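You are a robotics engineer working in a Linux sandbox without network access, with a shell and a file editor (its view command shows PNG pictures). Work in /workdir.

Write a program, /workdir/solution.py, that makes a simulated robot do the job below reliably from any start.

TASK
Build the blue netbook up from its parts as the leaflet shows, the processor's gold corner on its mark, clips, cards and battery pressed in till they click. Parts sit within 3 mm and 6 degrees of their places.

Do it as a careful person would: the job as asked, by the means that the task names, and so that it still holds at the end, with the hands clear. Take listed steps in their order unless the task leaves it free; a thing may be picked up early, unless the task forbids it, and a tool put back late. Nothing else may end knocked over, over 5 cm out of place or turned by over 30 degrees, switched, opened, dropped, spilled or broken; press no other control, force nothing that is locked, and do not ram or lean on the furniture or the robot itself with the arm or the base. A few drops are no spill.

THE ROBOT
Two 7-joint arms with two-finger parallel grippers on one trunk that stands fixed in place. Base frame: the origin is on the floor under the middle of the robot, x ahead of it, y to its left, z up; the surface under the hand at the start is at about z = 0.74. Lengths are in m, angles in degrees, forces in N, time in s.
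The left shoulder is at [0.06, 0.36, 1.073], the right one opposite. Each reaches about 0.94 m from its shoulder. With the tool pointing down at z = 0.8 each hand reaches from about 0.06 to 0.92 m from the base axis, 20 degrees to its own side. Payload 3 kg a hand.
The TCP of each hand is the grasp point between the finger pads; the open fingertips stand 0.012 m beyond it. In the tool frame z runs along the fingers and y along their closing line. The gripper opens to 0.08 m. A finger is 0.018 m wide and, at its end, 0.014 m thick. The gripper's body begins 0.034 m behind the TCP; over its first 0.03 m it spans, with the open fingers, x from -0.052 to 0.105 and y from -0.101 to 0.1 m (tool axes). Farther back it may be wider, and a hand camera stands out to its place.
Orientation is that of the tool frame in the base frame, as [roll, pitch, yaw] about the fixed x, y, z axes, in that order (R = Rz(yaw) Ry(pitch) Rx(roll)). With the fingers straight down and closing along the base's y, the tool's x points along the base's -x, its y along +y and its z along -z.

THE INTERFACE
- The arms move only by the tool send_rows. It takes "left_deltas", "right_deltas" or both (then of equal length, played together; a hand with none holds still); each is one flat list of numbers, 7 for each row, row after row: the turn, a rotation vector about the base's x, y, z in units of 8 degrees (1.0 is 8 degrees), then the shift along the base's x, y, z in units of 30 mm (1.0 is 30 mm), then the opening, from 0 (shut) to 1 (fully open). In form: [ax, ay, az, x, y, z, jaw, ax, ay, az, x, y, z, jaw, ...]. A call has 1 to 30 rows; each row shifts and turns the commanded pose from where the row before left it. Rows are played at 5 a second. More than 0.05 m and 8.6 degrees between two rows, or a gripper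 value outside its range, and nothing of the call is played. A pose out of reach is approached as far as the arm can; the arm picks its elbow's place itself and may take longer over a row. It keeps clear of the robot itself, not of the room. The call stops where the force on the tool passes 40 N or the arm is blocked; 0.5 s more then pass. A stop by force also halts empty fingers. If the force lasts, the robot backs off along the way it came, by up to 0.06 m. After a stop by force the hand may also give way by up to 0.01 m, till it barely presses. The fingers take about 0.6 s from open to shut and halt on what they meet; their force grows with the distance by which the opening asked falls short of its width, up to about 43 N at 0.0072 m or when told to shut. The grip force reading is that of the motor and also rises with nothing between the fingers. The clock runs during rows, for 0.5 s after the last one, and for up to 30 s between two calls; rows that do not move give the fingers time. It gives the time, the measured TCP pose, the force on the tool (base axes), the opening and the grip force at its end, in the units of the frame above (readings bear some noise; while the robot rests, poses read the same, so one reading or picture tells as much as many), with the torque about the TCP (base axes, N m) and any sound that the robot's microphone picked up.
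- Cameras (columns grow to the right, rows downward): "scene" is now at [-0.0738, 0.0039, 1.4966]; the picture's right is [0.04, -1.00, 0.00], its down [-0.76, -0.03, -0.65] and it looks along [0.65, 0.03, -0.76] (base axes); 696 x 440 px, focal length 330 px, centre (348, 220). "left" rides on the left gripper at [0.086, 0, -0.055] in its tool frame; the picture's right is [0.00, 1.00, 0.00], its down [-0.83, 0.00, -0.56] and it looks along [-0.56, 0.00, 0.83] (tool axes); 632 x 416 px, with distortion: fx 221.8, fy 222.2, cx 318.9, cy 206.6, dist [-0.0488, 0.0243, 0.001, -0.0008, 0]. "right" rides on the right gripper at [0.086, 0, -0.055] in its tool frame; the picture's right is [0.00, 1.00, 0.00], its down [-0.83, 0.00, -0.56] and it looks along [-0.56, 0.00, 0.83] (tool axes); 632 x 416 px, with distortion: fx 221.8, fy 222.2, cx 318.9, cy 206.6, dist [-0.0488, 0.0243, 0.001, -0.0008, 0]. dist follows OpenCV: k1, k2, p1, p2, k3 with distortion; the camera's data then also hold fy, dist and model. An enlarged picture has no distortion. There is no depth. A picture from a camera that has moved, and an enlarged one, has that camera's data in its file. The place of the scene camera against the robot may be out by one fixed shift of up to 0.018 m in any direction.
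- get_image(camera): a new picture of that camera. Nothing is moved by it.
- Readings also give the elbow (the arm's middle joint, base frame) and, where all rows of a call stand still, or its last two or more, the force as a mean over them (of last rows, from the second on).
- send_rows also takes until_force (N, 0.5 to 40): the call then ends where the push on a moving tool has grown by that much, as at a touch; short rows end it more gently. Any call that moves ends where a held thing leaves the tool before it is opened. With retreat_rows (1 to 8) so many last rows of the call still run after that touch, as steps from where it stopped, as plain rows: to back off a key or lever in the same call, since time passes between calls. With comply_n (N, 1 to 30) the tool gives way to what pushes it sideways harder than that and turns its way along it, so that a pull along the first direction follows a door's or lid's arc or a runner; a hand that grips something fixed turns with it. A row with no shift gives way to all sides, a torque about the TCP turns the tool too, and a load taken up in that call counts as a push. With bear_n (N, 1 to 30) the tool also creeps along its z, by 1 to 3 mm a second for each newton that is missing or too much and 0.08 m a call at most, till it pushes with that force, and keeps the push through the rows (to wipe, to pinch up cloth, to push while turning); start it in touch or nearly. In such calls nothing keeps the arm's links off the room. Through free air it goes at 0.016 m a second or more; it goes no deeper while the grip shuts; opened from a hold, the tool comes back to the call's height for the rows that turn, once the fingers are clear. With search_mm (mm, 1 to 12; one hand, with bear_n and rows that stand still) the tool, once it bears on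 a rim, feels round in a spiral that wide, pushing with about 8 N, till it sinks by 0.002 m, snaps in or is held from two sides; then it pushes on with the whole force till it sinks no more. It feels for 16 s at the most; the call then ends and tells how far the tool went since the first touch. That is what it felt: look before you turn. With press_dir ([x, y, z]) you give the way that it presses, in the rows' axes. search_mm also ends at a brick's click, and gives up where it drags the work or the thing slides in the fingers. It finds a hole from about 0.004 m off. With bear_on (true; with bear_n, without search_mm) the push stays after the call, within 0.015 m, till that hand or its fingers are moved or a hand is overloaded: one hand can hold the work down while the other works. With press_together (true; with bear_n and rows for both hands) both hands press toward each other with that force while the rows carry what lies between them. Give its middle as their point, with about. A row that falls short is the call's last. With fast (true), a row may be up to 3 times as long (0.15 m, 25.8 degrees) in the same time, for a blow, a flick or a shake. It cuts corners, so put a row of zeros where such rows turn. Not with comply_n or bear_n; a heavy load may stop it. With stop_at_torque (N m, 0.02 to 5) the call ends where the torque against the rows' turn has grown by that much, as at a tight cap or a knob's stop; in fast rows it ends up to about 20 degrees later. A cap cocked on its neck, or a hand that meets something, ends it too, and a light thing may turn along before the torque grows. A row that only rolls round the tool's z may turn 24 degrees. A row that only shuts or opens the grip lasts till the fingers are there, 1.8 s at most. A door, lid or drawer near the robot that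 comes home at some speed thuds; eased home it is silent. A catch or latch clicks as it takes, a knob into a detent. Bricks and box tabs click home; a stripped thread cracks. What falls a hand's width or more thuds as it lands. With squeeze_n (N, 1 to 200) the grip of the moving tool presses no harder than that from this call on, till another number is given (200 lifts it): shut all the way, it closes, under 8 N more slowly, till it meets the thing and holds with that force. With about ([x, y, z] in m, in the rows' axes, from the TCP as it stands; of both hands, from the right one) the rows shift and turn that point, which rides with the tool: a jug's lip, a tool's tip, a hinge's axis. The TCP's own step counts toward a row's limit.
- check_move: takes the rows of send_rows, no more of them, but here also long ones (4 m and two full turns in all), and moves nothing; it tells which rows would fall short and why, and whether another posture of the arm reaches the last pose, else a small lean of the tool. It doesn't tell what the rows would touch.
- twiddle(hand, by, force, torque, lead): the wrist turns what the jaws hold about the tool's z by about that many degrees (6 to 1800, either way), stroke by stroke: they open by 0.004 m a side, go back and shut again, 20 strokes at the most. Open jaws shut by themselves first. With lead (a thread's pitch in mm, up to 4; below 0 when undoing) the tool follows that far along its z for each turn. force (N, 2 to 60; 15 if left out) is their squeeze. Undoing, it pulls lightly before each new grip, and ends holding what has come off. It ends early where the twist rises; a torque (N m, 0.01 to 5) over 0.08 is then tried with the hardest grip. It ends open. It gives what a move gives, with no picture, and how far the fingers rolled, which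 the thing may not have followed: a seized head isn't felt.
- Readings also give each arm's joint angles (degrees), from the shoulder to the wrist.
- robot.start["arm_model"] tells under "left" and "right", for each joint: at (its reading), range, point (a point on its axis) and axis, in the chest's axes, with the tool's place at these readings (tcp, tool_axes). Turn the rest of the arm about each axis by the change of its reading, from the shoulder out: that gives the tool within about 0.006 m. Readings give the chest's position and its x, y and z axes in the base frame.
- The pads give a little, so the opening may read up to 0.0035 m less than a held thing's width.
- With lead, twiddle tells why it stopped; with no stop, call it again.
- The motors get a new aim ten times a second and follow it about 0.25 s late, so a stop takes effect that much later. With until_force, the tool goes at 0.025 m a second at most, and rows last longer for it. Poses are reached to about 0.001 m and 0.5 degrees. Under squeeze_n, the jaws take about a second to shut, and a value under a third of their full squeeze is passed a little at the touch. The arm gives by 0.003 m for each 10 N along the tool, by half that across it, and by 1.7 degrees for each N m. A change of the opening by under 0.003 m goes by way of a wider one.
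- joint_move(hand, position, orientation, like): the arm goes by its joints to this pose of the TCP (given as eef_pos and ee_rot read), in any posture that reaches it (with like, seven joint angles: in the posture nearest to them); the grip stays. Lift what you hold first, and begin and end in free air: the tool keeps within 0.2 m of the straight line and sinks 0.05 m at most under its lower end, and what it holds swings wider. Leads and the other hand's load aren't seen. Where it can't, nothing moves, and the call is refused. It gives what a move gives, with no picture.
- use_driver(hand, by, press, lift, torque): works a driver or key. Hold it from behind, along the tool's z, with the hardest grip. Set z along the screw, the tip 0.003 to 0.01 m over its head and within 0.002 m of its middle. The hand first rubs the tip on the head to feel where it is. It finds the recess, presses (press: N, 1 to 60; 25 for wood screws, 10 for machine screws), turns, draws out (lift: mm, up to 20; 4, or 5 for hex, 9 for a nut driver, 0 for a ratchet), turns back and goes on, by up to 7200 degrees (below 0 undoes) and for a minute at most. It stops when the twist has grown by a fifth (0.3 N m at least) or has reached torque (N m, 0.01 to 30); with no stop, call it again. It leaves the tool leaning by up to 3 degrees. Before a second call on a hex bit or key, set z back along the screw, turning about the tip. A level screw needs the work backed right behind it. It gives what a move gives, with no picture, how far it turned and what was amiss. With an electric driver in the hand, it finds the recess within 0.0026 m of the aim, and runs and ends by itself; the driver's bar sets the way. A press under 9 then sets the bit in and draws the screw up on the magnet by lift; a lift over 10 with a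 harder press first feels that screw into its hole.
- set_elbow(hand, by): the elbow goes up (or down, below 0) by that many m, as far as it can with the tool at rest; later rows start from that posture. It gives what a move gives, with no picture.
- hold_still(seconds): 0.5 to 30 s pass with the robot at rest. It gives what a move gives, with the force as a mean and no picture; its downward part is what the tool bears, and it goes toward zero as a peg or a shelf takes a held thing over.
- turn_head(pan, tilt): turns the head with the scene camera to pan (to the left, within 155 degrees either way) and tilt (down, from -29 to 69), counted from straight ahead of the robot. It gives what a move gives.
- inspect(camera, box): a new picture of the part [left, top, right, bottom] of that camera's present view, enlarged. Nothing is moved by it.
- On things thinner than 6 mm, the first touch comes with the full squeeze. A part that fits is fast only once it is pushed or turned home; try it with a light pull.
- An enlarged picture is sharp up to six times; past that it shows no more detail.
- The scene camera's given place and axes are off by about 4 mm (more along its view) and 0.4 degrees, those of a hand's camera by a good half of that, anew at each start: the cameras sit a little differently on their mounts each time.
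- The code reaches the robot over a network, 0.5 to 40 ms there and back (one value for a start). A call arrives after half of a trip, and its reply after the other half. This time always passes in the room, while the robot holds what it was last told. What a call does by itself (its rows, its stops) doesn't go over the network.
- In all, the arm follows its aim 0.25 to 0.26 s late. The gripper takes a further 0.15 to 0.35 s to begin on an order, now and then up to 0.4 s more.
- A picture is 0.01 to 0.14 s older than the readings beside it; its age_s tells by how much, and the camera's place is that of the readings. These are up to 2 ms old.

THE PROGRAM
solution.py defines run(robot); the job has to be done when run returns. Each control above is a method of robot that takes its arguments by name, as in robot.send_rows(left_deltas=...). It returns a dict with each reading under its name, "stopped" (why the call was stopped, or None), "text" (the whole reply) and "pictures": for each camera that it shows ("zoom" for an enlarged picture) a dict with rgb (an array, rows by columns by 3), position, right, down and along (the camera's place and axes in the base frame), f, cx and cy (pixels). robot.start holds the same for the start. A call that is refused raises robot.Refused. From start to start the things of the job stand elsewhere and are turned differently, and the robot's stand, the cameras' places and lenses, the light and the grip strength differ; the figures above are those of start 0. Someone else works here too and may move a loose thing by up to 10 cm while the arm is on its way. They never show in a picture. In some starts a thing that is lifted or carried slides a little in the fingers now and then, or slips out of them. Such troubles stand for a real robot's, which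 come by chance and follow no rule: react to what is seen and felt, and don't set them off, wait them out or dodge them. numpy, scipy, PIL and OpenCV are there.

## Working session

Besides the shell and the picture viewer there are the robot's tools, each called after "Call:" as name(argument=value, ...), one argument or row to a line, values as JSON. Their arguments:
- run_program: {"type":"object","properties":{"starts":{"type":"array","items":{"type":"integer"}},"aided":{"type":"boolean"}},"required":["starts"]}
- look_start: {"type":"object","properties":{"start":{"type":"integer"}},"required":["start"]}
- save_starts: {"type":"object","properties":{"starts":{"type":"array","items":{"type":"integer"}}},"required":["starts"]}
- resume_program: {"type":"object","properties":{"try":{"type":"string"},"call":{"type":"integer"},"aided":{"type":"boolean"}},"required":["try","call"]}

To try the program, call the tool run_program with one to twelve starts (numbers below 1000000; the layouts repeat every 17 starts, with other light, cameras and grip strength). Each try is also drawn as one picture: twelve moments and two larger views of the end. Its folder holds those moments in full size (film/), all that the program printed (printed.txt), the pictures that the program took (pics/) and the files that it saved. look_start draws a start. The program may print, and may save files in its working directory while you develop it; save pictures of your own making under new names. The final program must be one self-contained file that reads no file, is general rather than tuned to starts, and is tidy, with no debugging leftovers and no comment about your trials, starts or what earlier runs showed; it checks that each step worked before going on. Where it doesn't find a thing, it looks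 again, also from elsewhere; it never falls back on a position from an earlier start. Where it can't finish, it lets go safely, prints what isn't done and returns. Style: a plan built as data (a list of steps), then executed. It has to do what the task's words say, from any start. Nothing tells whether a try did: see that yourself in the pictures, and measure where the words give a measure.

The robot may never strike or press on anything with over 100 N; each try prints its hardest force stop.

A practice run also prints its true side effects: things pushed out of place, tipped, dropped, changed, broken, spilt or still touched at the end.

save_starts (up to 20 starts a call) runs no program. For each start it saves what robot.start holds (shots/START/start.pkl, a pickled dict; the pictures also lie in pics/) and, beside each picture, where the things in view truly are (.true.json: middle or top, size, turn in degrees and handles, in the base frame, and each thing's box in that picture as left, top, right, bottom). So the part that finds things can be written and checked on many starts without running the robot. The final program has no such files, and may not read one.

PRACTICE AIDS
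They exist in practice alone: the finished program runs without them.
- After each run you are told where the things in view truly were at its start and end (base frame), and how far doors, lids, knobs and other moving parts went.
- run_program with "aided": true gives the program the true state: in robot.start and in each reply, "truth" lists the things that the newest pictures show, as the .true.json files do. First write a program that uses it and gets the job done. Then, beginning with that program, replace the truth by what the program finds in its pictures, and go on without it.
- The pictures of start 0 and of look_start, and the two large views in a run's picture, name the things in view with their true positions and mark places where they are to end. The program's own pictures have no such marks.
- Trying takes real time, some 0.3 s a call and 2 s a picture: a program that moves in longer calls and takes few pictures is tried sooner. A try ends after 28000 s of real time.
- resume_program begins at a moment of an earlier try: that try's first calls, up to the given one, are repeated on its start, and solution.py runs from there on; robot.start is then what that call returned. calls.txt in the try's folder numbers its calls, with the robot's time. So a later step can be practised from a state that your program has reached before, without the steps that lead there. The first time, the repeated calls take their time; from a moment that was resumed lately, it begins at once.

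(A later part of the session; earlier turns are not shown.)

```bash
cd /workdir; cat src/b_vision.py src/c_arm.py
```

```text
# ---------------------------------------------------------------- seeing

class View:
    """An undistorted picture with its camera, and the robot's own bodies that may show in it."""

    def __init__(self, picture, given, mount, gain, robot):
        self.given, self.pose, self.robot = given, given @ mount, robot
        self.focal, self.centre = picture['f'], np.array([picture['cx'], picture['cy']]) - 0.5
        self.rgb = (picture['rgb'] * gain).astype(np.float32)

    def project(self, points, pose=None):
        local = apply(inv(self.pose if pose is None else pose), points)
        return self.centre + self.focal * local[..., :2] / np.maximum(local[..., 2:], 1)

    def rays(self, pixels):
        return np.c_[(pixels - self.centre) / self.focal, np.ones(len(pixels))] @ self.pose[:3, :3].T

    def holds(self, pixels, margin=0):
        return ((pixels >= margin) & (pixels <= np.array(self.rgb.shape[1::-1]) - 1 - margin)).all(-1)

    def pixel_size(self, point):
        return apply(inv(self.pose), point)[2] / self.focal

    def sample(self, pixels, blur=0.0):
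        image = cv2.GaussianBlur(self.rgb, (0, 0), blur) if blur > 0.3 else self.rgb
        return cv2.remap(image, pixels.astype(np.float32), None, cv2.INTER_LINEAR, borderMode=cv2.BORDER_REPLICATE)


class Edges:
    """The edges of a posed shape that a view should show, and the colour step expected at each."""

    def __init__(self, shape, pose, view, others):
        bodies, eye = [(shape, pose), *others, *view.robot], view.pose[:3, 3]
        world = apply(pose, shape.points)
        keep = np.flatnonzero(view.holds(view.project(world), 4))
        rays = world[keep] - eye
        keep = keep[(1 - cast(bodies, eye, rays)[0]) * norm(rays, axis=1) < 0.4]
        pixels = view.project(world[keep])
        along = view.project(apply(pose, shape.points[keep] + 0.1 * shape.tangents[keep])) - pixels
        normals = along[:, ::-1] * [1, -1] / (norm(along, axis=1, keepdims=True) + 1e-9)
        before, after = (cast(bodies, eye, view.rays(pixels + s * 1.2 * normals))[1] for s in (-1, 1))
        contrast = norm(after - before, axis=1)
        clear = contrast > 45
        self.view, self.points, self.normals = view, shape.points[keep][clear], normals[clear]
        self.before, self.after, self.contrast = before[clear], after[clear], contrast[clear]
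        self.steps = (self.after - self.before) / self.contrast[:, None]
        self.found = self.weights = None

    def across(self, pose, camera=None):
        """Each edge point's place in the picture, measured across its edge."""
        return (self.view.project(apply(pose, self.points), camera) * self.normals).sum(1)

    def profiles(self, pose, reach):
        """The strength of the expected colour step, and its merit, every half pixel across each edge."""
        offsets = np.arange(-2 * reach - 8, 2 * reach + 9) / 2
        pixels = self.view.project(apply(pose, self.points))
        strips = self.view.sample(pixels[:, None] + offsets[:, None] * self.normals[:, None], 0.6)
        rise = gaussian_filter1d(np.einsum('nkc,nc->nk', strips, self.steps), 1.5, axis=1, order=1)
        strength = (9 * rise / self.contrast[:, None])[:, 8:-8]
        unlike = ((strips[:, 4:-12] - self.before[:, None]) ** 2 + (strips[:, 12:-4] - self.after[:, None]) ** 2)
        return strength, np.clip(strength, 0, 0.6) * (0.15 + 0.85 / (1 + unlike.sum(-1) / 70 ** 2))

    def measure(self, pose, reach):
        """Find each edge in the picture, up to reach pixels from where the pose puts it."""
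        strength, merit = self.profiles(pose, reach)
        offsets = np.arange(1 - 2 * reach, 2 * reach) / 2
        left, middle, right = strength[:, :-2], strength[:, 1:-1], strength[:, 2:]
        merit = merit[:, 1:-1] * (middle > left) * (middle >= right) * np.exp(-(offsets / reach) ** 2)
        best = np.arange(len(merit)), merit.argmax(1)
        shift = (right - left)[best] / np.maximum(4 * (2 * middle - left - right)[best], 1e-6)
        self.found = self.across(pose) + offsets[best[1]] + np.clip(shift, -0.5, 0.5)
        self.weights = np.clip((middle[best] - 0.1) / 0.3, 0, 1) * (merit[best] > 0)

    def misses(self, pose, camera=None):
        return self.across(pose, camera) - self.found


def search(edges, posed):
    """The change of pose, in units of its spread, under which most edges fall on their colour steps."""
    rates = np.vstack([np.array([e.across(posed(d)) - e.across(posed(-d)) for d in np.eye(6) / 2]).T for e in edges])
    reach = int(np.clip(3 * norm(rates, axis=1).max(), 3, 80))
    merit = np.vstack([e.profiles(posed(np.zeros(6)), reach)[1] for e in edges])
    some = slice(None, None, len(rates) // 300 + 1)
    random, best = np.random.default_rng(0), np.zeros((1, 6))
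    for width in (1.2, 0.6, 0.3, 0.15, 0.07):
        table = gaussian_filter1d(merit[some], max(1, reach * width / 16), axis=1)
        trials = np.repeat(best, 3000 // len(best), 0) + width * random.standard_normal((3000, 6))
        columns = np.clip(np.rint(2 * (rates[some] @ trials.T + reach)), 0, 4 * reach).astype(int)
        score = np.take_along_axis(table, columns, 1).mean(0) * (1 - 0.004 * (trials ** 2).sum(1))
        best = trials[np.argsort(-score)[:30]]
    return best[0]


def fit(shape, pose, views, spread, others=()):
    """Fit a shape's edges to pictures. spread: how uncertain each of the pose's six parts is.

    Returns the pose and the share of the visible edges that the pictures bear out.
    """
    pivot = pose @ at(*shape.middle)
    pixel = min(view.pixel_size(pivot[:3, 3]) for view in views)

    def posed(change):
        return pivot @ twist(change * spread) @ at(*-shape.middle)

    def residuals(change):
        misses = np.concatenate([e.misses(posed(change)) for e in edges])
        robust = np.sign(misses) * np.sqrt(weights * np.log1p((misses / 0.7) ** 2))
        return np.r_[robust * np.sqrt(15 / (weights.sum() + 15)) / (0.4 + 0.1 / pixel), change]

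    change = np.zeros(6)
    for reach in (None, 4, 3, 2):
        if reach in (None, 4):
            edges = [Edges(shape, posed(change), view, others) for view in views]
            edges = [e for e in edges if len(e.points) > 8]
        if not edges:
            return pose, 0.0
        if reach is None:
            change = search(edges, posed)
            continue
        for e in edges:
            e.measure(posed(change), reach)
        weights = np.concatenate([e.weights for e in edges])
        change = least_squares(residuals, change, method='lm', max_nfev=60).x
    agreeing = weights * (np.abs(np.concatenate([e.misses(posed(change)) for e in edges])) < 1 + 0.25 / pixel)
    return posed(change), agreeing.sum() / max(len(agreeing), 30)


def tones(rgb):
    """Lightness and two colour differences."""
    mix = np.float32([[0.33, 0.34, 0.33], [0.9, -0.9, 0], [0.45, 0.45, -0.9]])
    return rgb.astype(np.float32) @ mix.T


def candidates(shape, views, rest, centre, half, scale, yaws, count):
    """The poses, lying flat at height rest, where the shape's top looks most like the pictures."""
    level = rest + shape.high[2] * 0.7
    size = int(shape.radius / scale) + 4
    xs, ys = (np.arange(-h - size * scale, h + size * scale, scale) + c for c, h in zip(centre, half))
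    plane = np.stack([*np.meshgrid(xs, ys), np.full((len(ys), len(xs)), level)], -1)
    top, best_margin = np.tile(np.float32(GROUND), plane.shape[:2] + (1,)), np.zeros(plane.shape[:2])
    for view in views:
        pixels = view.project(plane)
        margin = np.minimum(pixels, np.array(view.rgb.shape[1::-1]) - 1 - pixels).min(-1)
        better = margin > best_margin
        if better.any():
            top[better] = view.sample(pixels, 0.4 * scale / view.pixel_size(plane[better].mean(0)))[better]
            best_margin[better] = margin[better]
    top = tones(top - GROUND)
    energy = (top ** 2).sum(-1)

    fine = (np.arange(3 * (2 * size + 1)) - 3 * size - 1) * scale / 3
    grid = np.stack(np.meshgrid(fine, fine, [0]), -1).reshape(-1, 3) + shape.middle
    depth, colour = shape.cast(np.array([0, 0, 1e4]), grid - [0, 0, 1e4])
    drawn = np.c_[tones(np.nan_to_num(colour - GROUND)), np.isfinite(depth)]
    drawn = np.float32(drawn).reshape(len(fine), len(fine), 4)
    best, best_yaw = -1.0, 0.0
    for yaw in yaws:
        spin = cv2.getRotationMatrix2D((3 * size + 1,) * 2, -yaw, 1)
        small = cv2.resize(cv2.warpAffine(drawn, spin, drawn.shape[:2]), (2 * size + 1,) * 2,
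                           interpolation=cv2.INTER_AREA)
        mask = np.maximum(small[..., 3], 0.6 * cv2.dilate(small[..., 3], np.ones((5, 5))))
        pattern = cv2.GaussianBlur(small[..., :3], (0, 0), 0.5)
        pattern[..., 0] -= 0.7 * (pattern[..., 0] * mask).sum() / mask.sum()
        light = cv2.matchTemplate(top[..., 0], mask, cv2.TM_CCORR) / mask.sum() * 0.7
        shared = cv2.matchTemplate(top, pattern * mask[..., None], cv2.TM_CCORR)
        shared -= light * (pattern[..., 0] * mask).sum()
        seen = cv2.matchTemplate(energy, mask, cv2.TM_CCORR) - light ** 2 * mask.sum() * (2 / 0.7 - 1)
        score = 2 * shared / (seen + (pattern ** 2 * mask[..., None]).sum())
        best, best_yaw = np.maximum(score, best), np.where(score > best, yaw, best_yaw)
    found = []
    for _ in range(count):
        row, column = np.unravel_index(best.argmax(), best.shape)
        pose = at(xs[column + size], ys[row + size], rest, best_yaw[row, column]) @ at(*-shape.middle[:2])
        found.append((pose, best[row, column]))
        cv2.circle(best, (int(column), int(row)), int(min(shape.high[:2] - shape.low[:2]) * 0.8 / scale), -1, -1)
    return found


def calibrate(views, chassis):
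    """How a hand camera truly sits on its mount, from several pictures of the chassis.

    Returns the mount's correction, the chassis' pose and the typical miss in pixels.
    """
    shape, p = SHAPES['chassis'], np.zeros(9)

    def misses(p):
        pose = chassis @ at(p[6], p[7], 0, p[8])
        return np.concatenate([e.weights * e.misses(pose, e.view.given @ twist(p)) for e in edges])

    for spread in ((5, 5, 3, 0.2, 0.2, 1), (1.5, 1.5, 1, 0.1, 0.1, 0.4)):
        edges = []
        for view in views:
            pose, share = fit(shape, chassis @ at(p[6], p[7], 0, p[8]), [view], spread)
            if share > 0.5:
                edges.append(Edges(shape, pose, view, ()))
                edges[-1].measure(pose, 2)
                edges[-1].weights *= np.abs(edges[-1].misses(pose)) < 1
        if len(edges) < 3:
            return np.eye(4), chassis, np.inf
        p = least_squares(lambda p: np.r_[misses(p) * 0.1, p[:3] / 3, p[3:6] / 0.2], p, method='lm').x
        for view in views:
            view.pose = view.given @ twist(p)
    return twist(p), chassis @ at(p[6], p[7], 0, p[8]), np.sqrt(np.mean(misses(p) ** 2))


def relief(first, second):
    """The points that stand out from the table, from two pictures taken side by side at one height."""
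    eye, base = first.pose[:3, 3], second.pose[:3, 3] - first.pose[:3, 3]
    frame, scale = at(eye[0] + 250, eye[1], TABLE, np.degrees(np.arctan2(base[1], base[0]))), 1.5
    steps = np.arange(-650, 650, scale)
    plane = apply(frame, np.stack([*np.meshgrid(steps, steps), np.zeros((len(steps),) * 2)], -1))
    pixels = [view.project(plane) for view in (first, second)]
    grey = [np.uint8(np.clip(view.sample(p).mean(-1) * 0.8, 0, 255)) for view, p in zip((first, second), pixels)]
    matcher = cv2.StereoSGBM_create(-8, 80, 7, 300, 2500, 1, 31, 15, 200, 1)
    shift = matcher.compute(*grey) / 16
    columns, rows = np.meshgrid(*[np.arange(len(steps), dtype=np.float32)] * 2)
    a = np.float32(grey[0])
    b = cv2.remap(np.float32(grey[1]), columns - np.float32(shift), rows, cv2.INTER_LINEAR)
    a, b = (cv2.Sobel(cv2.GaussianBlur(image, (0, 0), 1), -1, 1, 0) / 8 for image in (a, b))
    aa, bb, ab = (cv2.blur(product, (7, 7)) for product in (a * a, b * b, a * b))
    sure = (shift > -8) & (np.abs(a) > 2.5) & (2 * ab > 0.9 * (aa + bb))
    sure &= first.holds(pixels[0], 8) & (pixels[0][..., 1] < 255) & second.holds(pixels[1], 8)
    rise = shift[sure] * scale / (norm(base) + shift[sure] * scale)
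    return plane[sure] + (eye - plane[sure]) * rise[:, None]


# ---------------------------------------------------------------- the arms

FINGERTIPS = rigid([0, 0, 12.3], np.diag([-1.0, 1, -1]))
HAND_BODY = ((-36, 36, 107, 42), (0, 60, 50, 42), (-111, 0, 20, 48), (-95, 95, 95, 105))


class Setback(Exception):
    """Something went otherwise than planned."""


def raised(pose, height):
    return at(z=height) @ pose


def intrusion(hand, boxes, points):
    """How far the points, or the table, stand up into a hand's boxes (x from, x to, half y, underside)."""
    x, y, z = apply(inv(hand), points).T
    worst = -np.inf
    for x0, x1, half, low in boxes:
        lowest = apply(hand, [(a, b, low) for a in (x0, x1) for b in (-half, half)])[:, 2].min()
        worst = max(worst, TABLE - lowest, z[(x > x0) & (x < x1) & (np.abs(y) < half)].max(initial=-np.inf) - low)
    return worst


class Arm:
    """One arm. Its pose is that of the fingertips: z up along the fingers, y along their closing line."""

    def __init__(self, robot, side):
        self.robot, self.side, self.sign = robot, side, 1 if side == 'left' else -1
        self.shoulder = np.array([60, 360 * self.sign, 1073])
        self.read(robot.start)
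        self.lens = robot.start['pictures'][side]
        u, _, v = np.linalg.svd(np.stack([self.lens[axis] for axis in ('right', 'down', 'along')], 1))
        self.camera = inv(self.pose) @ rigid(np.array(self.lens['position']) * 1000, u @ v)
        self.mount, self.gain, self.opening = np.eye(4), np.ones(3), self.width

    def read(self, reply):
        rotation = Rotation.from_euler('xyz', reply[self.side + '_ee_rot'], degrees=True).as_matrix()
        self.pose = rigid(np.array(reply[self.side + '_eef_pos']) * 1000, rotation) @ FINGERTIPS
        self.width = reply[self.side + '_width'] * 1000
        self.force = np.array(reply[self.side + '_contact_force'])

    def azimuth(self, point):
        return np.degrees(np.arctan2(point[1] - self.shoulder[1], point[0] - self.shoulder[0]))

    def roll(self, pose):
        """How far the wrist's last joint is from the middle of its range."""
        return wrap(yaw_of(pose) - self.azimuth(pose[:3, 3]) + 45 * self.sign)

    def strain(self, pose):
        """0 for a pose that is easily reached, more near the arm's limits, infinite beyond them."""
        reach = apply(inv(pose), self.shoulder) - [0, 0, 219]
        stretch, roll = np.hypot(norm(reach[:2]) - 88, reach[2]), abs(self.roll(pose))
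        if stretch > 710 or roll > 152:
            return np.inf
        return max(0, stretch - 670) / 20 + max(0, roll - 130) / 20

    def line(self, start, goal, step=45):
        """Poses from start to goal, a row apart, that turn the way the wrist can."""
        yaws = [self.roll(p) + self.azimuth(p[:3, 3]) - 45 * self.sign for p in (start, goal)]
        a, b = (np.r_[p[:3, 3], turn_of(p[:3, :3] @ turn([0, 0, -yaw])), yaw] for p, yaw in zip((start, goal), yaws))
        count = int(np.ceil(max(norm((b - a)[:3]) / step, norm((b - a)[3:]) / 7.5, 1)))
        return [rigid(p[:3], turn(p[3:6]) @ turn([0, 0, p[6]])) for p in np.linspace(a, b, count + 1)[1:]]

    def send(self, path, **options):
        """Play a path from where the hand stands. Returns the last reply."""
        tools = [pose @ inv(FINGERTIPS) for pose in (self.pose, *path)]
        rows = [[*turn_of(b[:3, :3] @ a[:3, :3].T) / 8, *(b - a)[:3, 3] / 30, self.opening / 80]
                for a, b in zip(tools, tools[1:])]
        for first in range(0, len(rows), 30):
            deltas = np.round(rows[first:first + 30], 6).ravel().tolist()
            reply = self.robot.send_rows(**{self.side + '_deltas': deltas}, **options)
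            self.read(reply)
            if reply['stopped']:
                break
        return reply

    def move(self, goal, step=45, **options):
        return self.send(self.line(self.pose, goal, step), **options)

    def settle(self, goal, within=0.2):
        """Correct the pose till the readings agree with the goal."""
        for _ in range(5):
            miss = inv(goal) @ self.pose
            if norm(miss[:3, 3]) < within and norm(turn_of(miss[:3, :3])) < within:
                break
            self.move(goal)

    def jaws(self, opening, **options):
        self.opening = min(opening, 80)
        self.send([self.pose], **options)

    def picture(self, points=None, box=None):
        """A view from the hand's camera, enlarged to a box or so that it just holds the points."""
        size = np.array(self.lens['rgb'].shape[1::-1])
        if box is None:
            local = apply(inv(self.pose @ self.camera @ self.mount), points)
            pixels = self.lens['f'] * local[:, :2] / np.maximum(local[:, 2:], 10) + [self.lens['cx'], self.lens['cy']]
            low, high = np.clip(pixels.min(0) - 8, 0, size), np.clip(pixels.max(0) + 8, 0, size)
            half = size / 2 * max(0.2, ((high - low) / size).max())
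            middle = np.clip((low + high) / 2, half, size - half)
            box = np.r_[middle - half, middle + half]
        zoom = self.robot.inspect(camera=self.side, box=[int(v) for v in np.rint(box)])['pictures']['zoom']
        fingers = [(FINGER, self.pose @ at(yaw=yaw) @ at(y=self.width / 2)) for yaw in (0, 180)]
        return View(zoom, self.pose @ self.camera, self.mount, self.gain, fingers)

    def stance(self, eye, yaw, pitch=0):
        """The hand's pose that puts its camera at eye."""
        return rigid(eye, turn([0, 0, yaw]) @ turn([0, pitch, 0])) @ at(*-self.camera[:3, 3])

    def facing(self, point, distance, yaw, slant, pitch=0):
        """The hand's pose from which the camera sees a point at that slant from the vertical."""
        yaw += self.azimuth(point)
        return self.stance(point + turn([0, 0, yaw]) @ turn([0, -slant, 0]) @ [0, 0, distance], yaw, pitch)
```

```bash
cd /workdir; cat src/d_plan.py src/e_bench.py
```

```text
# ---------------------------------------------------------------- the job

@dataclass(frozen=True)
class Kind:
    """What is known of a sort of part.

    grips: where the fingertips go (x, y, z), the yaw of their closing line from the part's y, and the width there.
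    rest: how high it is laid out. twins: in how many turns it looks much the same. turns: in how many it fits.
    """
    grips: tuple = ()
    rest: float = 0
    twins: int = 2
    turns: int = 1


KINDS = {
    'chassis': Kind(),
    'main board': Kind(((0, 0, 7.4, 90, 55.6), (0, 0, -1, 0, 56)), rest=11),
    'processor': Kind(((0, 0, 1.5, 0, 30), (0, 0, 1.5, 90, 30)), rest=11, twins=4),
    'fan': Kind(((0, 2, 4, 90, 52), (0, -4.2, 5, 90, 52), (0, 0, 4, 0, 50)), twins=8),
    'heat sink': Kind(((0, 70, 1.8, 90, 9), (0, 52, 1.8, 90, 9)), rest=6, twins=1),
    'clip': Kind(((0, 0, 1, 0, 12),), twins=1, turns=24),
    'memory module': Kind(((0, 0, 0.3, 0, 30),), rest=11),
    'wireless card': Kind(((0, 0, 0.3, 0, 22),), rest=11),
    'storage card': Kind(((0, 0, 0.3, 0, 22),), rest=11),
    'clock cell': Kind(((0, 0, 0.8, 0, 20),), rest=11, twins=1, turns=24),
    'USB board': Kind(((-3.5, 0, 3.7, 90, 15.2),), rest=11),
    'speaker': Kind(((0, 0, 4.5, 0, 22),), twins=1, turns=2),
    'battery': Kind(((0, 0, 5.5, 0, 42),)),
}


@dataclass(frozen=True)
class Step:
    """One part to put in. seat: its place in its base. rim: how far over that its pins or guides begin."""
    part: str
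    base: str
    seat: tuple
    rim: float
    click: bool = False


PLAN = [
    Step('main board', 'chassis', (0, -10, 11.6), 6.4),
    Step('processor', 'main board', (0, 0, 3.6), 1.8),
    Step('fan', 'chassis', (-40, 46.9, 10), 7.8),
    Step('fan', 'chassis', (40, 46.9, 10), 7.8),
    Step('heat sink', 'main board', (0, 0, 7.1), 6.1),
    Step('clip', 'main board', (-26, 0, 8.7), 4.5, click=True),
    Step('clip', 'main board', (26, 0, 8.7), 4.5, click=True),
    Step('memory module', 'main board', (-70, 6, 4), 2.6, click=True),
    Step('memory module', 'main board', (70, 6, 4), 2.6, click=True),
    Step('wireless card', 'chassis', (101, 35, 20), 2.6, click=True),
    Step('storage card', 'chassis', (101, 66, 20), 2.6, click=True),
    Step('clock cell', 'chassis', (-102, 34, 18), 2.2),
    Step('USB board', 'chassis', (-103, 64, 17), 6.2),
    Step('speaker', 'chassis', (-105, -66, 10), 7.8),
    Step('speaker', 'chassis', (105, -66, 10), 7.8),
    Step('battery', 'chassis', (0, -64, 10), 4.5, click=True),
]


# ---------------------------------------------------------------- the bench

FIXED = 0.02


@dataclass(eq=False)
class Thing:
    name: str
    pose: np.ndarray
    built_in: bool = False

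    @property
    def shape(self):
        return SHAPES[self.name]

    @property
    def middle(self):
        return apply(self.pose, self.shape.middle)

    def corners(self, margin=0, pose=None):
        (x0, y0, z0), (x1, y1, z1) = self.shape.low - [margin, margin, 0], self.shape.high + [margin, margin, 0]
        corners = [(x, y, z) for x in (x0, x1) for y in (y0, y1) for z in (z0, z1)]
        return apply(self.pose if pose is None else pose, corners)

    def covers(self, points, margin=0):
        local = apply(inv(self.pose), points)[..., :2]
        return ((local > self.shape.low[:2] - margin) & (local < self.shape.high[:2] + margin)).all(-1)


def recognise(name, pose, views, spread, others=()):
    """Fit a part in each of the turns in which it looks much the same, and keep the best."""
    shape, twins = SHAPES[name], KINDS[name].twins
    about = at(*shape.middle)
    fits = [fit(shape, pose @ about @ at(yaw=360 * k / twins) @ inv(about), views, spread, others)
            for k in range(twins)]
    return max(fits, key=lambda found: found[1])


def doubt(name, shift, rise, tilt, yaw):
    """The spread of a part's pose; a round part's yaw is of no account."""
    return np.array([shift, shift, rise, tilt, tilt, FIXED if KINDS[name].turns > 2 else yaw])


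def detect(name, views, centre, half, count):
    """The likeliest places of a sort of part, as (merit, thing), the best first."""
    shape, kind = SHAPES[name], KINDS[name]
    scale = float(np.clip(shape.radius / 18, 1.5, 5))
    yaws = [0] if kind.turns > 2 else np.arange(0, 360 / kind.turns, 12 if shape.radius < 50 else 5)
    spread = doubt(name, scale + 1, 1, FIXED, 5 if shape.radius < 50 else 2.5)
    if name in ('main board', 'heat sink'):
        spread[2:5] = 4, 4, 2
    found = []
    for pose, score in candidates(shape, views, TABLE + kind.rest, centre, half, scale, yaws, count):
        middle = apply(pose, shape.middle)
        showing = [view for view in views if view.holds(view.project(middle))]
        showing.sort(key=lambda view: view.pixel_size(middle) + 0.003 * norm(view.project(middle) - [316, 207]))
        if showing:
            pose, share = recognise(name, pose, showing[:2], spread)
            if share > 0.4:
                found.append((score + share, Thing(name, pose)))
    return sorted(found, key=lambda item: -item[0])


class Bench:
    """What lies on the table, and how to get about over it and look at it."""

    def __init__(self, robot):
        self.arms = [Arm(robot, 'left'), Arm(robot, 'right')]
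        self.things, self.cloud, self.chassis = [], np.zeros((0, 3)), None

    def bodies(self, but=None):
        return [(thing.shape, thing.pose) for thing in self.things if thing is not but]

    def obstacles(self, but=None, over=0):
        points = [apply(pose, shape.points) for shape, pose in self.bodies(but)]
        return np.vstack([self.cloud[self.cloud[:, 2] > TABLE + over], *points])

    def park(self, arm):
        home = at(330, 500 * arm.sign, 990)
        if norm(arm.pose[:3, 3] - home[:3, 3]) > 30:
            self.cross(arm, home)

    def travel(self, arm, goal, load=None):
        self.park(self.arms[arm is self.arms[0]])
        self.cross(arm, goal, load)

    def cross(self, arm, goal, load=None):
        """Go up, across and down to a pose, by the lowest way that is clear."""
        boxes, level = [*HAND_BODY, (-15, 15, arm.opening / 2 + 25, -15)], TABLE + 50
        if load:
            low, high = (f(apply(inv(arm.pose), load.corners(8)), 0) for f in (np.min, np.max))
            boxes.append((low[0], high[0], max(-low[1], high[1]), low[2] - 10))
            level -= min(low[2], 0)
        points, best = self.obstacles(load)[::3], (np.inf, None, None)
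        for lift in range(0, 200, 25):
            ends = [raised(pose, max(0, level + lift - pose[2, 3])) for pose in (arm.pose, goal)]
            for stops in (ends, [ends[0], at(-100) @ ends[0], at(-100) @ ends[1], ends[1]]):
                path = [pose for a, b in zip(stops, stops[1:]) for pose in arm.line(a, b)]
                if stops is ends or all(np.isfinite(arm.strain(pose)) for pose in stops[1:-1]):
                    worst = max(0, *(intrusion(pose, boxes, points) for pose in path))
                    if worst + lift / 20 < best[0]:
                        best = worst + lift / 20, ends[0], path
            if best[0] <= (lift + 25) / 20:
                break
        _, above, path = best
        legs = [arm.line(arm.pose, above, 25)] if above[2, 3] > arm.pose[2, 3] + 2 else []
        legs += [path] + ([arm.line(path[-1], goal, 20)] if path[-1][2, 3] > goal[2, 3] + 2 else [])
        for leg in legs:
            if arm.send(leg)['stopped']:
                raise Setback('the hand was stopped on its way')

    def sight(self, arm, point, distance, yaws=(0, 40, -40, 80, -80)):
        """Bring the camera over a point."""
        points = self.obstacles()
        for slant in (15, 28, 40):
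            for yaw in yaws:
                pose = arm.facing(point, distance, yaw, slant)
                if np.isfinite(arm.strain(pose)) and intrusion(pose, HAND_BODY, points) < -10:
                    return self.travel(arm, pose)
        raise Setback('there is no good view of it')

    def overlook(self, arm, shift=0):
        """Pictures of one side of the table: pairs of whole ones, and enlarged ones."""
        pairs, details = [], []
        arm.opening = 0
        for x, pitch in ((450, 14), (640, 3)):
            self.travel(arm, arm.stance((x - shift, (230 - shift) * arm.sign, 1100), 0, pitch))
            first = arm.picture(box=(0, 0, 632, 416))
            details += [arm.picture(box=(left, 40, left + 320, 250)) for left in (20, 296)]
            arm.move(at(35, -35 * arm.sign) @ arm.pose)
            pairs.append((first, arm.picture(box=(0, 0, 632, 416))))
        return pairs, details

    def tune(self, arm, pairs, details):
        """Take the table's colour for the camera's white balance, and the chassis for how it is mounted."""
        grid = np.stack(np.meshgrid(np.arange(330, 800, 10), np.arange(-400, 400, 10), [TABLE]), -1)[:, :, 0]
        pixels = pairs[0][0].project(grid)
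        arm.gain = GROUND / np.median(pairs[0][0].sample(pixels)[pairs[0][0].holds(pixels)], 0)
        views = [*details, *pairs[0], *pairs[1]]
        for view in views:
            view.rgb *= arm.gain
        found = detect('chassis', details, (600, 0), (260, 300), 4)
        if not found:
            raise Setback("the chassis isn't seen")
        chassis, shots = found[0][1], [pair[0] for pair in pairs]
        for yaw, distance, slant, pitch in ((60, 240, 22, 0), (-30, 260, 25, 20), (-120, 240, 22, 0)):
            self.travel(arm, arm.facing(chassis.middle, distance, yaw * arm.sign, slant, pitch))
            shots.append(arm.picture(chassis.corners(5)))
        arm.mount, chassis.pose, miss = calibrate(shots, raised(chassis.pose, TABLE - chassis.pose[2, 3]))
        if miss > 1:
            raise Setback("the camera couldn't be set against the chassis")
        for view in views:
            view.pose = view.given @ arm.mount
        chassis.built_in, self.chassis = True, chassis

    def survey(self, shift=0):
        """Find all the loose parts, and what else stands on the table."""
        pairs, views, first = [], [], self.chassis is None
        for arm in self.arms:
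            wide, details = self.overlook(arm, shift)
            if first:
                self.tune(arm, wide, details)
            pairs, views = pairs + wide, views + details
        self.views = views
        self.things = [thing for thing in self.things if thing.built_in] or [self.chassis]
        wanted = Counter(step.part for step in PLAN) - Counter(thing.name for thing in self.things)
        found = [item for name in wanted for item in detect(name, views, (640, 0), (300, 520), wanted[name] + 2)]
        for _, thing in sorted(found, key=lambda item: -item[0]):
            if wanted[thing.name] and not any(norm(thing.middle - other.middle) < 20 for other in self.things):
                wanted[thing.name] -= 1
                self.things.append(thing)
        cloud = np.vstack([relief(*pair) for pair in pairs])
        cloud = cloud[cloud[:, 2] > TABLE + 18]
        for thing in self.things:
            cloud = cloud[~thing.covers(cloud, 10) | (cloud[:, 2] > TABLE + 60)]
        cells, counts = np.unique(np.rint(cloud / 5), axis=0, return_counts=True)
        self.cloud = cells[counts > 2] * 5

    def examine(self, thing, arm):
        """Look at a loose part from close by, and round about if it isn't where it was. Returns the view."""
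        for _ in range(3):
            self.sight(arm, thing.middle, 160 + 0.8 * thing.shape.radius)
            view = arm.picture(thing.corners(20))
            pose, share = recognise(thing.name, thing.pose, [view], doubt(thing.name, 2, 0.3, 0.3, 2),
                                    self.bodies(thing))
            if share > 0.55:
                thing.pose = pose
                return view
            self.sight(arm, thing.middle, 300)
            view = arm.picture(thing.corners(120))
            found = [other for _, other in detect(thing.name, [view], thing.middle[:2], (130, 130), 3)
                     if not any(norm(other.middle - known.middle) < 20 for known in self.things if known is not thing)]
            if not found:
                break
            thing.pose = found[0].pose
        self.things.remove(thing)
        raise Setback(f"the {thing.name} isn't where it was")

    def follow(self, base, views, load=None):
        """Bring the place of the chassis and all in it up to date, and then that of a base in it."""
        before = self.chassis.pose
        after, share = fit(self.chassis.shape, before, views, doubt('chassis', 1.5, FIXED, FIXED, 0.5),
                           self.bodies(self.chassis))
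        if share < 0.5:
            raise Setback('the chassis has moved')
        for thing in self.things:
            if thing.built_in:
                thing.pose = after @ inv(before) @ thing.pose
        if base is not self.chassis:
            base.pose = fit(base.shape, base.pose, views, doubt(base.name, 0.3, FIXED, FIXED, 0.15),
                            self.bodies(base))[0]
```

```bash
cd /workdir; cat src/f_build.py src/z_debug.py; cat w/dev.py w/lg.py w/ov.py w/t14.py w/data.py
```

```text
# ---------------------------------------------------------------- building

@dataclass
class Move:
    """A way to take a part from where it lies to a goal: with which arm, and the hand's pose at either end."""
    cost: float
    arm: Arm
    width: float
    pick: np.ndarray
    turn_in: float
    drop: float


def fingers(opening, margin):
    return (-9 - margin, 9 + margin, opening / 2 + 14 + margin, 0), (-12, 12, opening / 2 + 28, 24)


def holds(kind):
    """Every way to hold a sort of part, as (cost, the hand's pose on the part, width)."""
    for rank, (x, y, z, yaw, width) in enumerate(kind.grips):
        for pitch in (0, 8, -8, 15, -15, 22, -22):
            lean = rigid((-4 * np.sign(pitch), 0, 9 * abs(np.sin(np.radians(pitch)))), turn([0, pitch, 0]))
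            for flip in (0, 180):
                yield rank + abs(pitch) / 10, at(x, y, z, yaw + flip) @ lean, width


class Builder(Bench):
    """Takes the parts and puts them in."""

    def choose(self, thing, start, goal):
        """The best way to take a part from one pose to another, or None."""
        kind, best = KINDS[thing.name], None
        spins = np.arange(kind.turns) * 360 / kind.turns
        near = [[p[norm(p[:, :2] - pose[:2, 3], axis=1) < reach] for p, reach in
                 ((self.obstacles(thing), 260), (self.obstacles(thing, 35), 140))] for pose in (start, goal)]

        def rate(arm, hand, end, opening, margin):
            strain = arm.strain(hand) + tilt_of(hand) / 20
            if not np.isfinite(strain) or intrusion(hand, HAND_BODY, near[end][0]) > 0:
                return np.inf, np.inf
            return strain, max(0, intrusion(hand, fingers(opening, margin), near[end][1]))

        for cost, hold, width in sorted(holds(kind), key=lambda item: item[0]):
            for arm in self.arms:
                if best and cost > best.cost:
                    break
                picks = [(*rate(arm, start @ at(yaw=spin) @ hold, 0, width + 8, 1), spin) for spin in spins]
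                picks = [(strain, spin) for strain, blocked, spin in picks if not blocked]
                if not picks:
                    continue
                places = [(*rate(arm, goal @ at(yaw=spin) @ hold, 1, width + 4, 0.4), spin) for spin in spins]
                places = [(strain + drop, spin, drop) for strain, drop, spin in places if drop < 8]
                if places and (not best or cost + min(picks)[0] + min(places)[0] < best.cost):
                    (a, spin), (b, end_spin, drop) = min(picks), min(places)
                    best = Move(cost + a + b, arm, width, at(yaw=spin) @ hold, end_spin - spin, drop)
        return best

    def take(self, thing, move, view):
        arm, shape = move.arm, thing.shape
        arm.opening = move.width + 8
        self.travel(arm, raised(thing.pose @ move.pick, 30))
        close = arm.picture(apply(thing.pose, np.clip(thing.corners(8, np.eye(4)), move.pick[:3, 3] - 60,
                                                      move.pick[:3, 3] + 60)))
        views, others = [view, close], self.bodies(thing)
        pose, share = fit(shape, thing.pose, views, doubt(thing.name, 1, 1.5, 1, 1), others)
        note('two views', share, six(pose) - [0, 0, TABLE, 0, 0, 0], tilt_of(pose))
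        for level in (TABLE, TABLE + 11):
            if abs(pose[2, 3] - level) < 1 and tilt_of(pose) < 2 and thing.name != 'heat sink':
                flat = at(*pose[:2, 3], level, yaw_of(pose))
                pose, share = fit(shape, flat, [close], doubt(thing.name, 0.5, FIXED, FIXED, 0.3), others)
        thing.pose = pose
        grasp = pose @ move.pick
        arm.move(raised(grasp, 10), 10)
        arm.settle(raised(grasp, 10), 0.4)
        reply = arm.move(grasp, 2, until_force=4)
        note('down', reply['stopped'], six(inv(grasp) @ arm.pose))
        arm.settle(grasp, 0.25)
        arm.jaws(0, squeeze_n=20)
        note('grip', arm.width, move.width, six(inv(grasp) @ arm.pose), arm.force)
        held = inv(arm.pose) @ thing.pose
        arm.move(raised(arm.pose, 15), 5)
        thing.pose = arm.pose @ held
        note('lifted', arm.width)
        if arm.width < move.width - 11 or arm.width < 3:
            raise Setback(f"the {thing.name} wasn't gripped")
        return held

    def put(self, thing, move, held, step, base):
        arm = move.arm

        def goal(height):
            return base.pose @ at(*step.seat, move.turn_in) @ at(z=height) @ inv(held)

        self.travel(arm, goal(25), thing)
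        for height in (max(step.rim, move.drop) + 3,) * 2:
            thing.pose = arm.pose @ held
            seat = base.pose @ at(*step.seat)
            region = np.vstack([apply(p, np.clip(thing.corners(10, np.eye(4)), move.pick[:3, 3] - 60,
                                                 move.pick[:3, 3] + 60)) for p in (thing.pose,)])
            views = [arm.picture(self.chassis.corners()), arm.picture(region)]
            before = base.pose
            self.follow(base, views)
            pose, share = fit(thing.shape, thing.pose, views, doubt(thing.name, 0.7, 0.1, 0.5, 1), self.bodies(thing))
            note('hover', six(inv(before) @ base.pose), share, six(inv(thing.pose) @ pose), arm.width)
            held = inv(arm.pose) @ pose
            arm.move(goal(height), 5)
            arm.settle(goal(height), 0.15)
        for depth in np.arange(height - 2, move.drop - 3, -2):
            reply = arm.move(goal(max(depth, move.drop - 1.5)), 1, until_force=3)
            note(' lower', six(inv(goal(0) @ held) @ arm.pose @ held), arm.force, reply['stopped'])
            if reply['stopped']:
                break
        thing.pose = arm.pose @ held
        arm.jaws(max(arm.width + 5, 0))
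        note('open', arm.width, six(inv(goal(0)) @ arm.pose), arm.force)
        arm.move(raised(arm.pose, 30), 6)
        thing.pose, thing.built_in = goal(0) @ held, True
        self.check(thing, arm, step, base, move)
        if step.click:
            top = raised(goal(0) @ inv(move.pick @ held), 0)
            tips = at(*apply(thing.pose, [0, 0, thing.shape.high[2]]), yaw_of(arm.pose))
            arm.jaws(0, squeeze_n=200)
            arm.move(raised(tips, 8), 10)
            arm.settle(raised(tips, 8), 0.4)
            reply = arm.move(raised(tips, -3), 1, until_force=3)
            note('touch', six(inv(tips) @ arm.pose), arm.force, reply['stopped'], reply.get('sound'))
            for _ in range(4):
                reply = arm.move(raised(arm.pose, -2), 0.5, until_force=12)
                note('press', six(inv(tips) @ arm.pose), arm.force, reply['stopped'], 'click' in reply['text'])
                if 'click' in reply['text'] or arm.force[2] > 28:
                    break
            arm.move(raised(tips, 30), 10)
            self.check(thing, arm, step, base, move)

    def check(self, thing, arm, step, base, move):
        region = apply(thing.pose, np.clip(thing.corners(10, np.eye(4)), -70, 70))
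        views = [arm.picture(region), arm.picture(self.chassis.corners())]
        pose, share = fit(thing.shape, thing.pose, views, doubt(thing.name, 1, 0.05, 0.05, 1), self.bodies(thing))
        note('check', share, six(inv(thing.pose) @ pose))

    def perform(self, step):
        base = next(thing for thing in self.things if thing.name == step.base)
        loose = [thing for thing in self.things if thing.name == step.part and not thing.built_in]
        if not loose:
            raise Setback(f"no {step.part} is seen")
        thing = loose[0]
        move = self.choose(thing, thing.pose, base.pose @ at(*step.seat))
        if not move:
            raise Setback('no way')
        view = self.examine(thing, move.arm)
        move = self.choose(thing, thing.pose, base.pose @ at(*step.seat))
        note(step.part, move.arm.side, move.cost, six(move.pick), move.turn_in, move.drop)
        held = self.take(thing, move, view)
        self.put(thing, move, held, step, base)


def run(robot):
    builder = Builder(robot)
    builder.survey()
    for step in PLAN:
        try:
            builder.perform(step)
        except Setback as setback:
            note('FAILED', step.part, setback)
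            for arm in builder.arms:
                arm.jaws(arm.width + 10)
    for arm in builder.arms:
        builder.park(arm)


# ---------------------------------------------------------------- DEV ONLY
import pickle, time, traceback, sys
np.set_printoptions(suppress=True, precision=2, linewidth=250)
LOG, NOTES, FITS = [], [], []
def six(T): return np.r_[T[:3, 3], turn_of(T[:3, :3])]
def note(*a):
    NOTES.append('%4d %4.0f ' % (len(LOG), next((l['reply']['time_s'] for l in LOG[::-1] if 'time_s' in l['reply']), 0)) + ' '.join('%.2f' % x if isinstance(x, float) else str(x) for x in a))
class Spy:
    def __init__(s, robot): s._r = robot; s.start = robot.start; s.Refused = robot.Refused
    def __getattr__(s, name):
        def call(**k):
            r = getattr(s._r, name)(**k)
            LOG.append(dict(name=name, args=k, reply={a: b for a, b in r.items() if a != 'pictures'}))
            return r
        return call
_view_init, _fit, _run = View.__init__, fit, run
def _vi(self, picture, given, mount, gain, robot):
    _view_init(self, picture, given, mount, gain, robot); self.call = len(LOG); self.gain = gain
View.__init__ = _vi
def fit(shape, pose, views, spread, others=()):
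    r = _fit(shape, pose, views, spread, others); nm = {id(v): k for k, v in SHAPES.items()}
    FITS.append(dict(call=len(LOG), note=len(NOTES), by=sys._getframe(1).f_code.co_name, name=nm.get(id(shape)), start=pose, pose=r[0], share=r[1], spread=spread, others=[(nm.get(id(s)), p) for s, p in others],
                     views=[dict(call=v.call, pose=v.pose, given=v.given, gain=v.gain, robot=[p for _, p in v.robot]) for v in views]))
    return r
def run(robot):
    t0 = time.time()
    try: _run(Spy(robot))
    except Exception: NOTES.append(traceback.format_exc()); print(traceback.format_exc()[-600:])
    finally:
        open('notes.txt', 'w').write('\n'.join(NOTES) + '\n'); pickle.dump(dict(log=LOG, fits=FITS), open('log.pkl', 'wb'))
        print('real %.0f cpu %.0f calls %d' % (time.time() - t0, time.process_time(), len(LOG)))
import sys,glob,time
import numpy as np
np.set_printoptions(suppress=True,precision=2,linewidth=200)
for f in sorted(glob.glob('/workdir/src/[a-y]_*.py')): exec(compile(open(f).read(),f,'exec'))
from data import survey,truth,grid,load
NAMES={'chassis':'chassis','main board':'main board','processor':'processor','fan':'fan','heat sink':'heat sink','clip':'clip','memory module':'memory','wireless card':'wireless','storage card':'storage','clock cell':'cell','USB board':'usb','speaker':'speaker','battery':'battery'}
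RESTS={'chassis':0,'main board':11,'processor':11,'fan':0,'heat sink':8,'clip':0,'memory module':11,'wireless card':11,'storage card':11,'clock cell':11,'USB board':11,'speaker':0,'battery':0}
def overlay(view,items,others=(),zoom=1,crop=None):
    im=np.clip(view.rgb,0,255).astype(np.uint8)
    im=cv2.resize(im,None,fx=zoom,fy=zoom,interpolation=cv2.INTER_CUBIC); allp=[]
    for shape,pose in items:
        e=Edges(shape,pose,view,others)
        if not len(e.points): continue
        e.measure(pose,2); m=e.misses(pose); px=view.project(apply(pose,e.points)); allp.append(px)
        for p,w,mm in zip(px,e.weights,m):
            q=((p+.5)*zoom-.5).round().astype(int)
            cv2.circle(im,tuple(map(int,q)),1 if zoom>1.5 else 0,(0,255,0) if w>.5 and abs(mm)<1 else (255,255,0) if w>.5 else (255,0,255),-1)
    if crop and allp:
        p=np.vstack(allp)*zoom; a=np.maximum(p.min(0)-crop,0).astype(int); b=(p.max(0)+crop).astype(int); im=im[a[1]:b[1],a[0]:b[0]]
    return im
def six(T): return np.r_[T[:3,3],turn_of(T[:3,:3])]
NOM=rigid([85.6,0,-54.4],turn([0,-34.25,0])@np.array([[0,-1,0],[1,0,0],[0,0,1.]]))
TIPS=rigid([0,0,12.3],np.diag([-1.,1,-1]))
def gain_of(p):
    v=hv(p); g=np.stack(np.meshgrid(np.arange(330,800,10),np.arange(-400,400,10),[740]),-1).reshape(1,-1,3); px=v.project(g)
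    return np.array(GROUND)/np.median(v.sample(px)[v.holds(px)],0)
def hv(p,gain=1,mount=np.eye(4),w=0,eef=True):
    H=p['tool']@TIPS
    return View(p,p['tool']@NOM,mount,gain,[(FINGER,H@at(0,0,0,a)@at(0,w/2)) for a in (0,180)])
def refine(name,obs,solids,minn=25,thr=0.25,reach=4):
    """obs: (view,pose,others). per edge segment: outward and z displacement"""
    shape=SHAPES[name]; seg=[]; spacing=np.clip(shape.radius/35,0.6,2.5); info={}
    for si,(top,bottom,col) in enumerate(solids):
        for li,loop in enumerate((top,bottom) if top[0,2]-bottom[0,2]>0.5 else (top,)):
            for k,(a,b) in enumerate(zip(loop,np.roll(loop,1,axis=0))):
                n=max(1,round(norm(b-a)/spacing)); o=np.cross(b-a,[0,0,1]); o/=norm(o); o*=np.sign(o@((a+b)/2-loop.mean(0)))
                key=(si,li,int(round(np.degrees(np.arctan2(o[1],o[0]))/90))%4); seg+=[(key,o)]*n; info.setdefault(key,[]).append((a+b)/2)
    tree=cKDTree(np.c_[shape.points,shape.tangents]); rows={}; cols={}
    for view,pose,others in obs:
        e=Edges(shape,pose,view,others)
        if len(e.points)<5: continue
        e.measure(pose,reach); m=-e.misses(pose); P=e.points.copy(); base=e.across(pose)
        idx=cKDTree(shape.points).query(P)[1]; O=np.array([seg[i][1] for i in idx])
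        e.points=P+O*.1; jo=(e.across(pose)-base)*10; e.points=P+[0,0,.1]; jz=(e.across(pose)-base)*10; e.points=P
        sc=1/view.pixel_size(apply(pose,shape.middle))
        for i,w,a,b,c in zip(idx,e.weights,jo,jz,m): rows.setdefault(seg[i][0],[]).append((w,a/sc,b/sc,c/sc))
    for key in sorted(rows):
        r=np.array(rows[key]); ok=r[:,0]>.5
        if len(r)<minn: continue
        c=np.mean(info[key],0); tag='%2d %s %s at %s n=%d ok=%.2f'%(key[0],'tb'[key[1]],['+X','+Y','-X','-Y'][key[2]],np.round(c,1),len(r),ok.mean())
        if ok.sum()<10: print(tag); continue
        A,b=r[ok,1:3],r[ok,3]
        s=least_squares(lambda p:np.r_[A@p-b,p[1]*.04*np.sqrt(len(b))],[0,0],loss='soft_l1',f_scale=.15)
        if np.abs(s.x).max()>thr or ok.mean()<.6: print(tag,'out %.2f up %.2f rms %.2f'%(*s.x,np.median(np.abs(s.fun))))
def colours(name,obs):
    shape=SHAPES[name]; acc={}
    for view,pose,others in obs:
        g=np.stack(np.meshgrid(np.arange(0,632,3.),np.arange(0,415,3.)),-1).reshape(-1,2); B=[(shape,pose),*others,*view.robot]
        cs=[cast(B,view.pose[:3,3],view.rays(g+d))[1] for d in ((0,0),(2,0),(-2,0),(0,2),(0,-2))]
        same=np.all([np.abs(c-cs[0]).sum(1)<1 for c in cs],0); px=view.rgb[g[:,1].astype(int),g[:,0].astype(int)]
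        for c in np.unique(cs[0][same],axis=0):
            k=same&(cs[0]==c).all(1)
            if k.sum()>5: acc.setdefault(tuple(c.round().astype(int).tolist()),[]).append(np.median(px[k],0))
    for c,v in acc.items(): print('   colour',c,len(v),np.median(v,0).round(),'+-',np.std(v,0).round())
import pickle,sys,glob,numpy as np
np.set_printoptions(suppress=True,precision=2,linewidth=250)
def rd(r): return glob.glob(f'/workdir/runs/{r}')[0] if glob.glob(f'/workdir/runs/{r}') else glob.glob(f'/workdir/runs/{r.replace("_","_start")}')[0]
def L(r): return pickle.load(open(rd(r)+'/log.pkl','rb'))
def pics(r):
    D=L(r); F=sorted(glob.glob(rd(r)+'/pics/*_zoom.png')); calls=[i+1 for i,l in enumerate(D['log']) if l['name']=='inspect']
    return D,dict(zip(calls,F))
# ov.py run call[:name] ... : overlays of the last fits made at these calls
from dev import *
from lg import *
def mk(v,F):
    w=View(load(F[v['call']][:-4]),v['given'],inv(v['given'])@v['pose'],v['gain'],[(FINGER,p) for p in v['robot']]); w.call=v['call']; return w
def getfit(D,F,call,name=None,k=-1):
    fs=[f for f in D['fits'] if f['call']==call and (not name or name in f['name'])]
    f=dict(max(fs,key=lambda f:f['share']) if fs[k]['by'] in('recognise','<listcomp>') else fs[k]); f['views']=[mk(v,F) for v in f['views']]; f['others']=[(SHAPES[n],p) for n,p in f['others']]; f['shape']=SHAPES[f['name']]; return f
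if __name__=='__main__':
    ims=[]; r=None
    for a in sys.argv[1:]:
        if '_' in a: r=a; D,F=pics(r); continue
        if a[0]=='p': ims.append(load(F[int(a[1:])][:-4])['rgb']); continue
        c,n,vi=(a.split(':')+['',''])[:3]; f=getfit(D,F,int(c),n)
        for v in ([f['views'][int(vi)]] if vi else f['views']):
            im=overlay(v,[(f['shape'],f['pose'])],f['others']); cv2.putText(im,'%s %d %s %.2f'%(r,v.call,f['name'],f['share']),(5,15),0,.5,(255,255,0),1); ims.append(im)
    grid('a',ims,min(len(ims),2 if len(ims)<=4 else 3))
# offline: planner on the surveyed layouts
from t11 import *
import t10
class FakeRobot: pass
def bench(i):
    r=FakeRobot(); r.start=pickle.load(open(f'/workdir/shots/{i}/start.pkl','rb')); b=Builder(r)
    try: b.things,b.cloud=pickle.load(open(f'/tmp/b{i}.pkl','rb')); b.things=[Thing(*t) for t in b.things]; b.chassis=b.things[0]; return b
    except FileNotFoundError: pass
    S=survey(i); b.chassis=Thing('chassis',C[i],True)
    def overlook(arm,shift=0):
        h=arm.side[0]; g=gain_of(S[h+'wide450_0']); f=lambda k:hv(S[h+k],g,C[i,h])
        return [(f(f'wide{x}_0'),f(f'wide{x}_1')) for x in (450,640)],[f(k) for k in ('half450_0','half450_1','half640_0','half640_1')]
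    b.overlook=overlook; b.survey(); pickle.dump(([(t.name,t.pose,t.built_in) for t in b.things],b.cloud),open(f'/tmp/b{i}.pkl','wb')); return b
if __name__=='__main__':
  for i in map(int,sys.argv[1:]):
    b=bench(i); line=[]; T=truth(i); t0=time.time()
    for step in PLAN:
        base=next(t for t in b.things if t.name==step.base); loose=[t for t in b.things if t.name==step.part and not t.built_in]
        if not loose: line.append(step.part[:4]+' MISSING'); continue
        t=loose[0]; goal=base.pose@at(*step.seat); m=b.choose(t,t.pose,goal)
        ok=[x for x in T if NAMES[t.name] in x['name'] and norm(np.array(x['centre'][:2])*1000-t.middle[:2])<10]
        tag='' if ok or t.name=='battery' else '?'
        if ok and KINDS[t.name].turns==1 and abs(wrap(ok[0]['yaw']-yaw_of(t.pose)))>10: tag='~'
        line.append(step.part[:4]+tag+(' NONE%s'%t.middle[:2].round() if not m else ' %s%.0f'%(m.arm.side[0],m.cost)+('p%.0f'%tilt_of(m.pick) if tilt_of(m.pick)>1 else '')+('d%.0f'%m.drop if m.drop>.5 else '')))
        t.pose,t.built_in=goal,True
    print(i,len(b.cloud),'|'.join(line),'%.0fs'%(time.time()-t0),flush=True)
import glob,pickle,json,cv2,numpy as np
from geo import load
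def survey(i):
    d=[x for x in glob.glob(f'/workdir/runs/00[89]_start{i}')][0]
    L=[l for l in pickle.load(open(d+'/log.pkl','rb')) if 'pic' in l]
    F=sorted(glob.glob(d+'/pics/*_zoom.png')); out={}
    for l,f in zip(L,F): out[l['side'][0]+l['tag']]=dict(load(f[:-4]),tool=l['pose'])
    for k,f in enumerate(F[len(L):]): out[f'scene{k}']=load(f[:-4])
    return out
def truth(i): return json.load(open(f'/workdir/shots/{i}/pics/000_scene.true.json'))['things']
def grid(name,ims,cols):
    H=max(i.shape[0] for i in ims);W=max(i.shape[1] for i in ims)
    rows=-(-len(ims)//cols); g=np.zeros((rows*H,cols*W,3),np.uint8)
    for k,im in enumerate(ims): g[k//cols*H:k//cols*H+im.shape[0],k%cols*W:k%cols*W+im.shape[1]]=im
    cv2.imwrite('/workdir/w/'+name+'.png',g[:,:,::-1])
```

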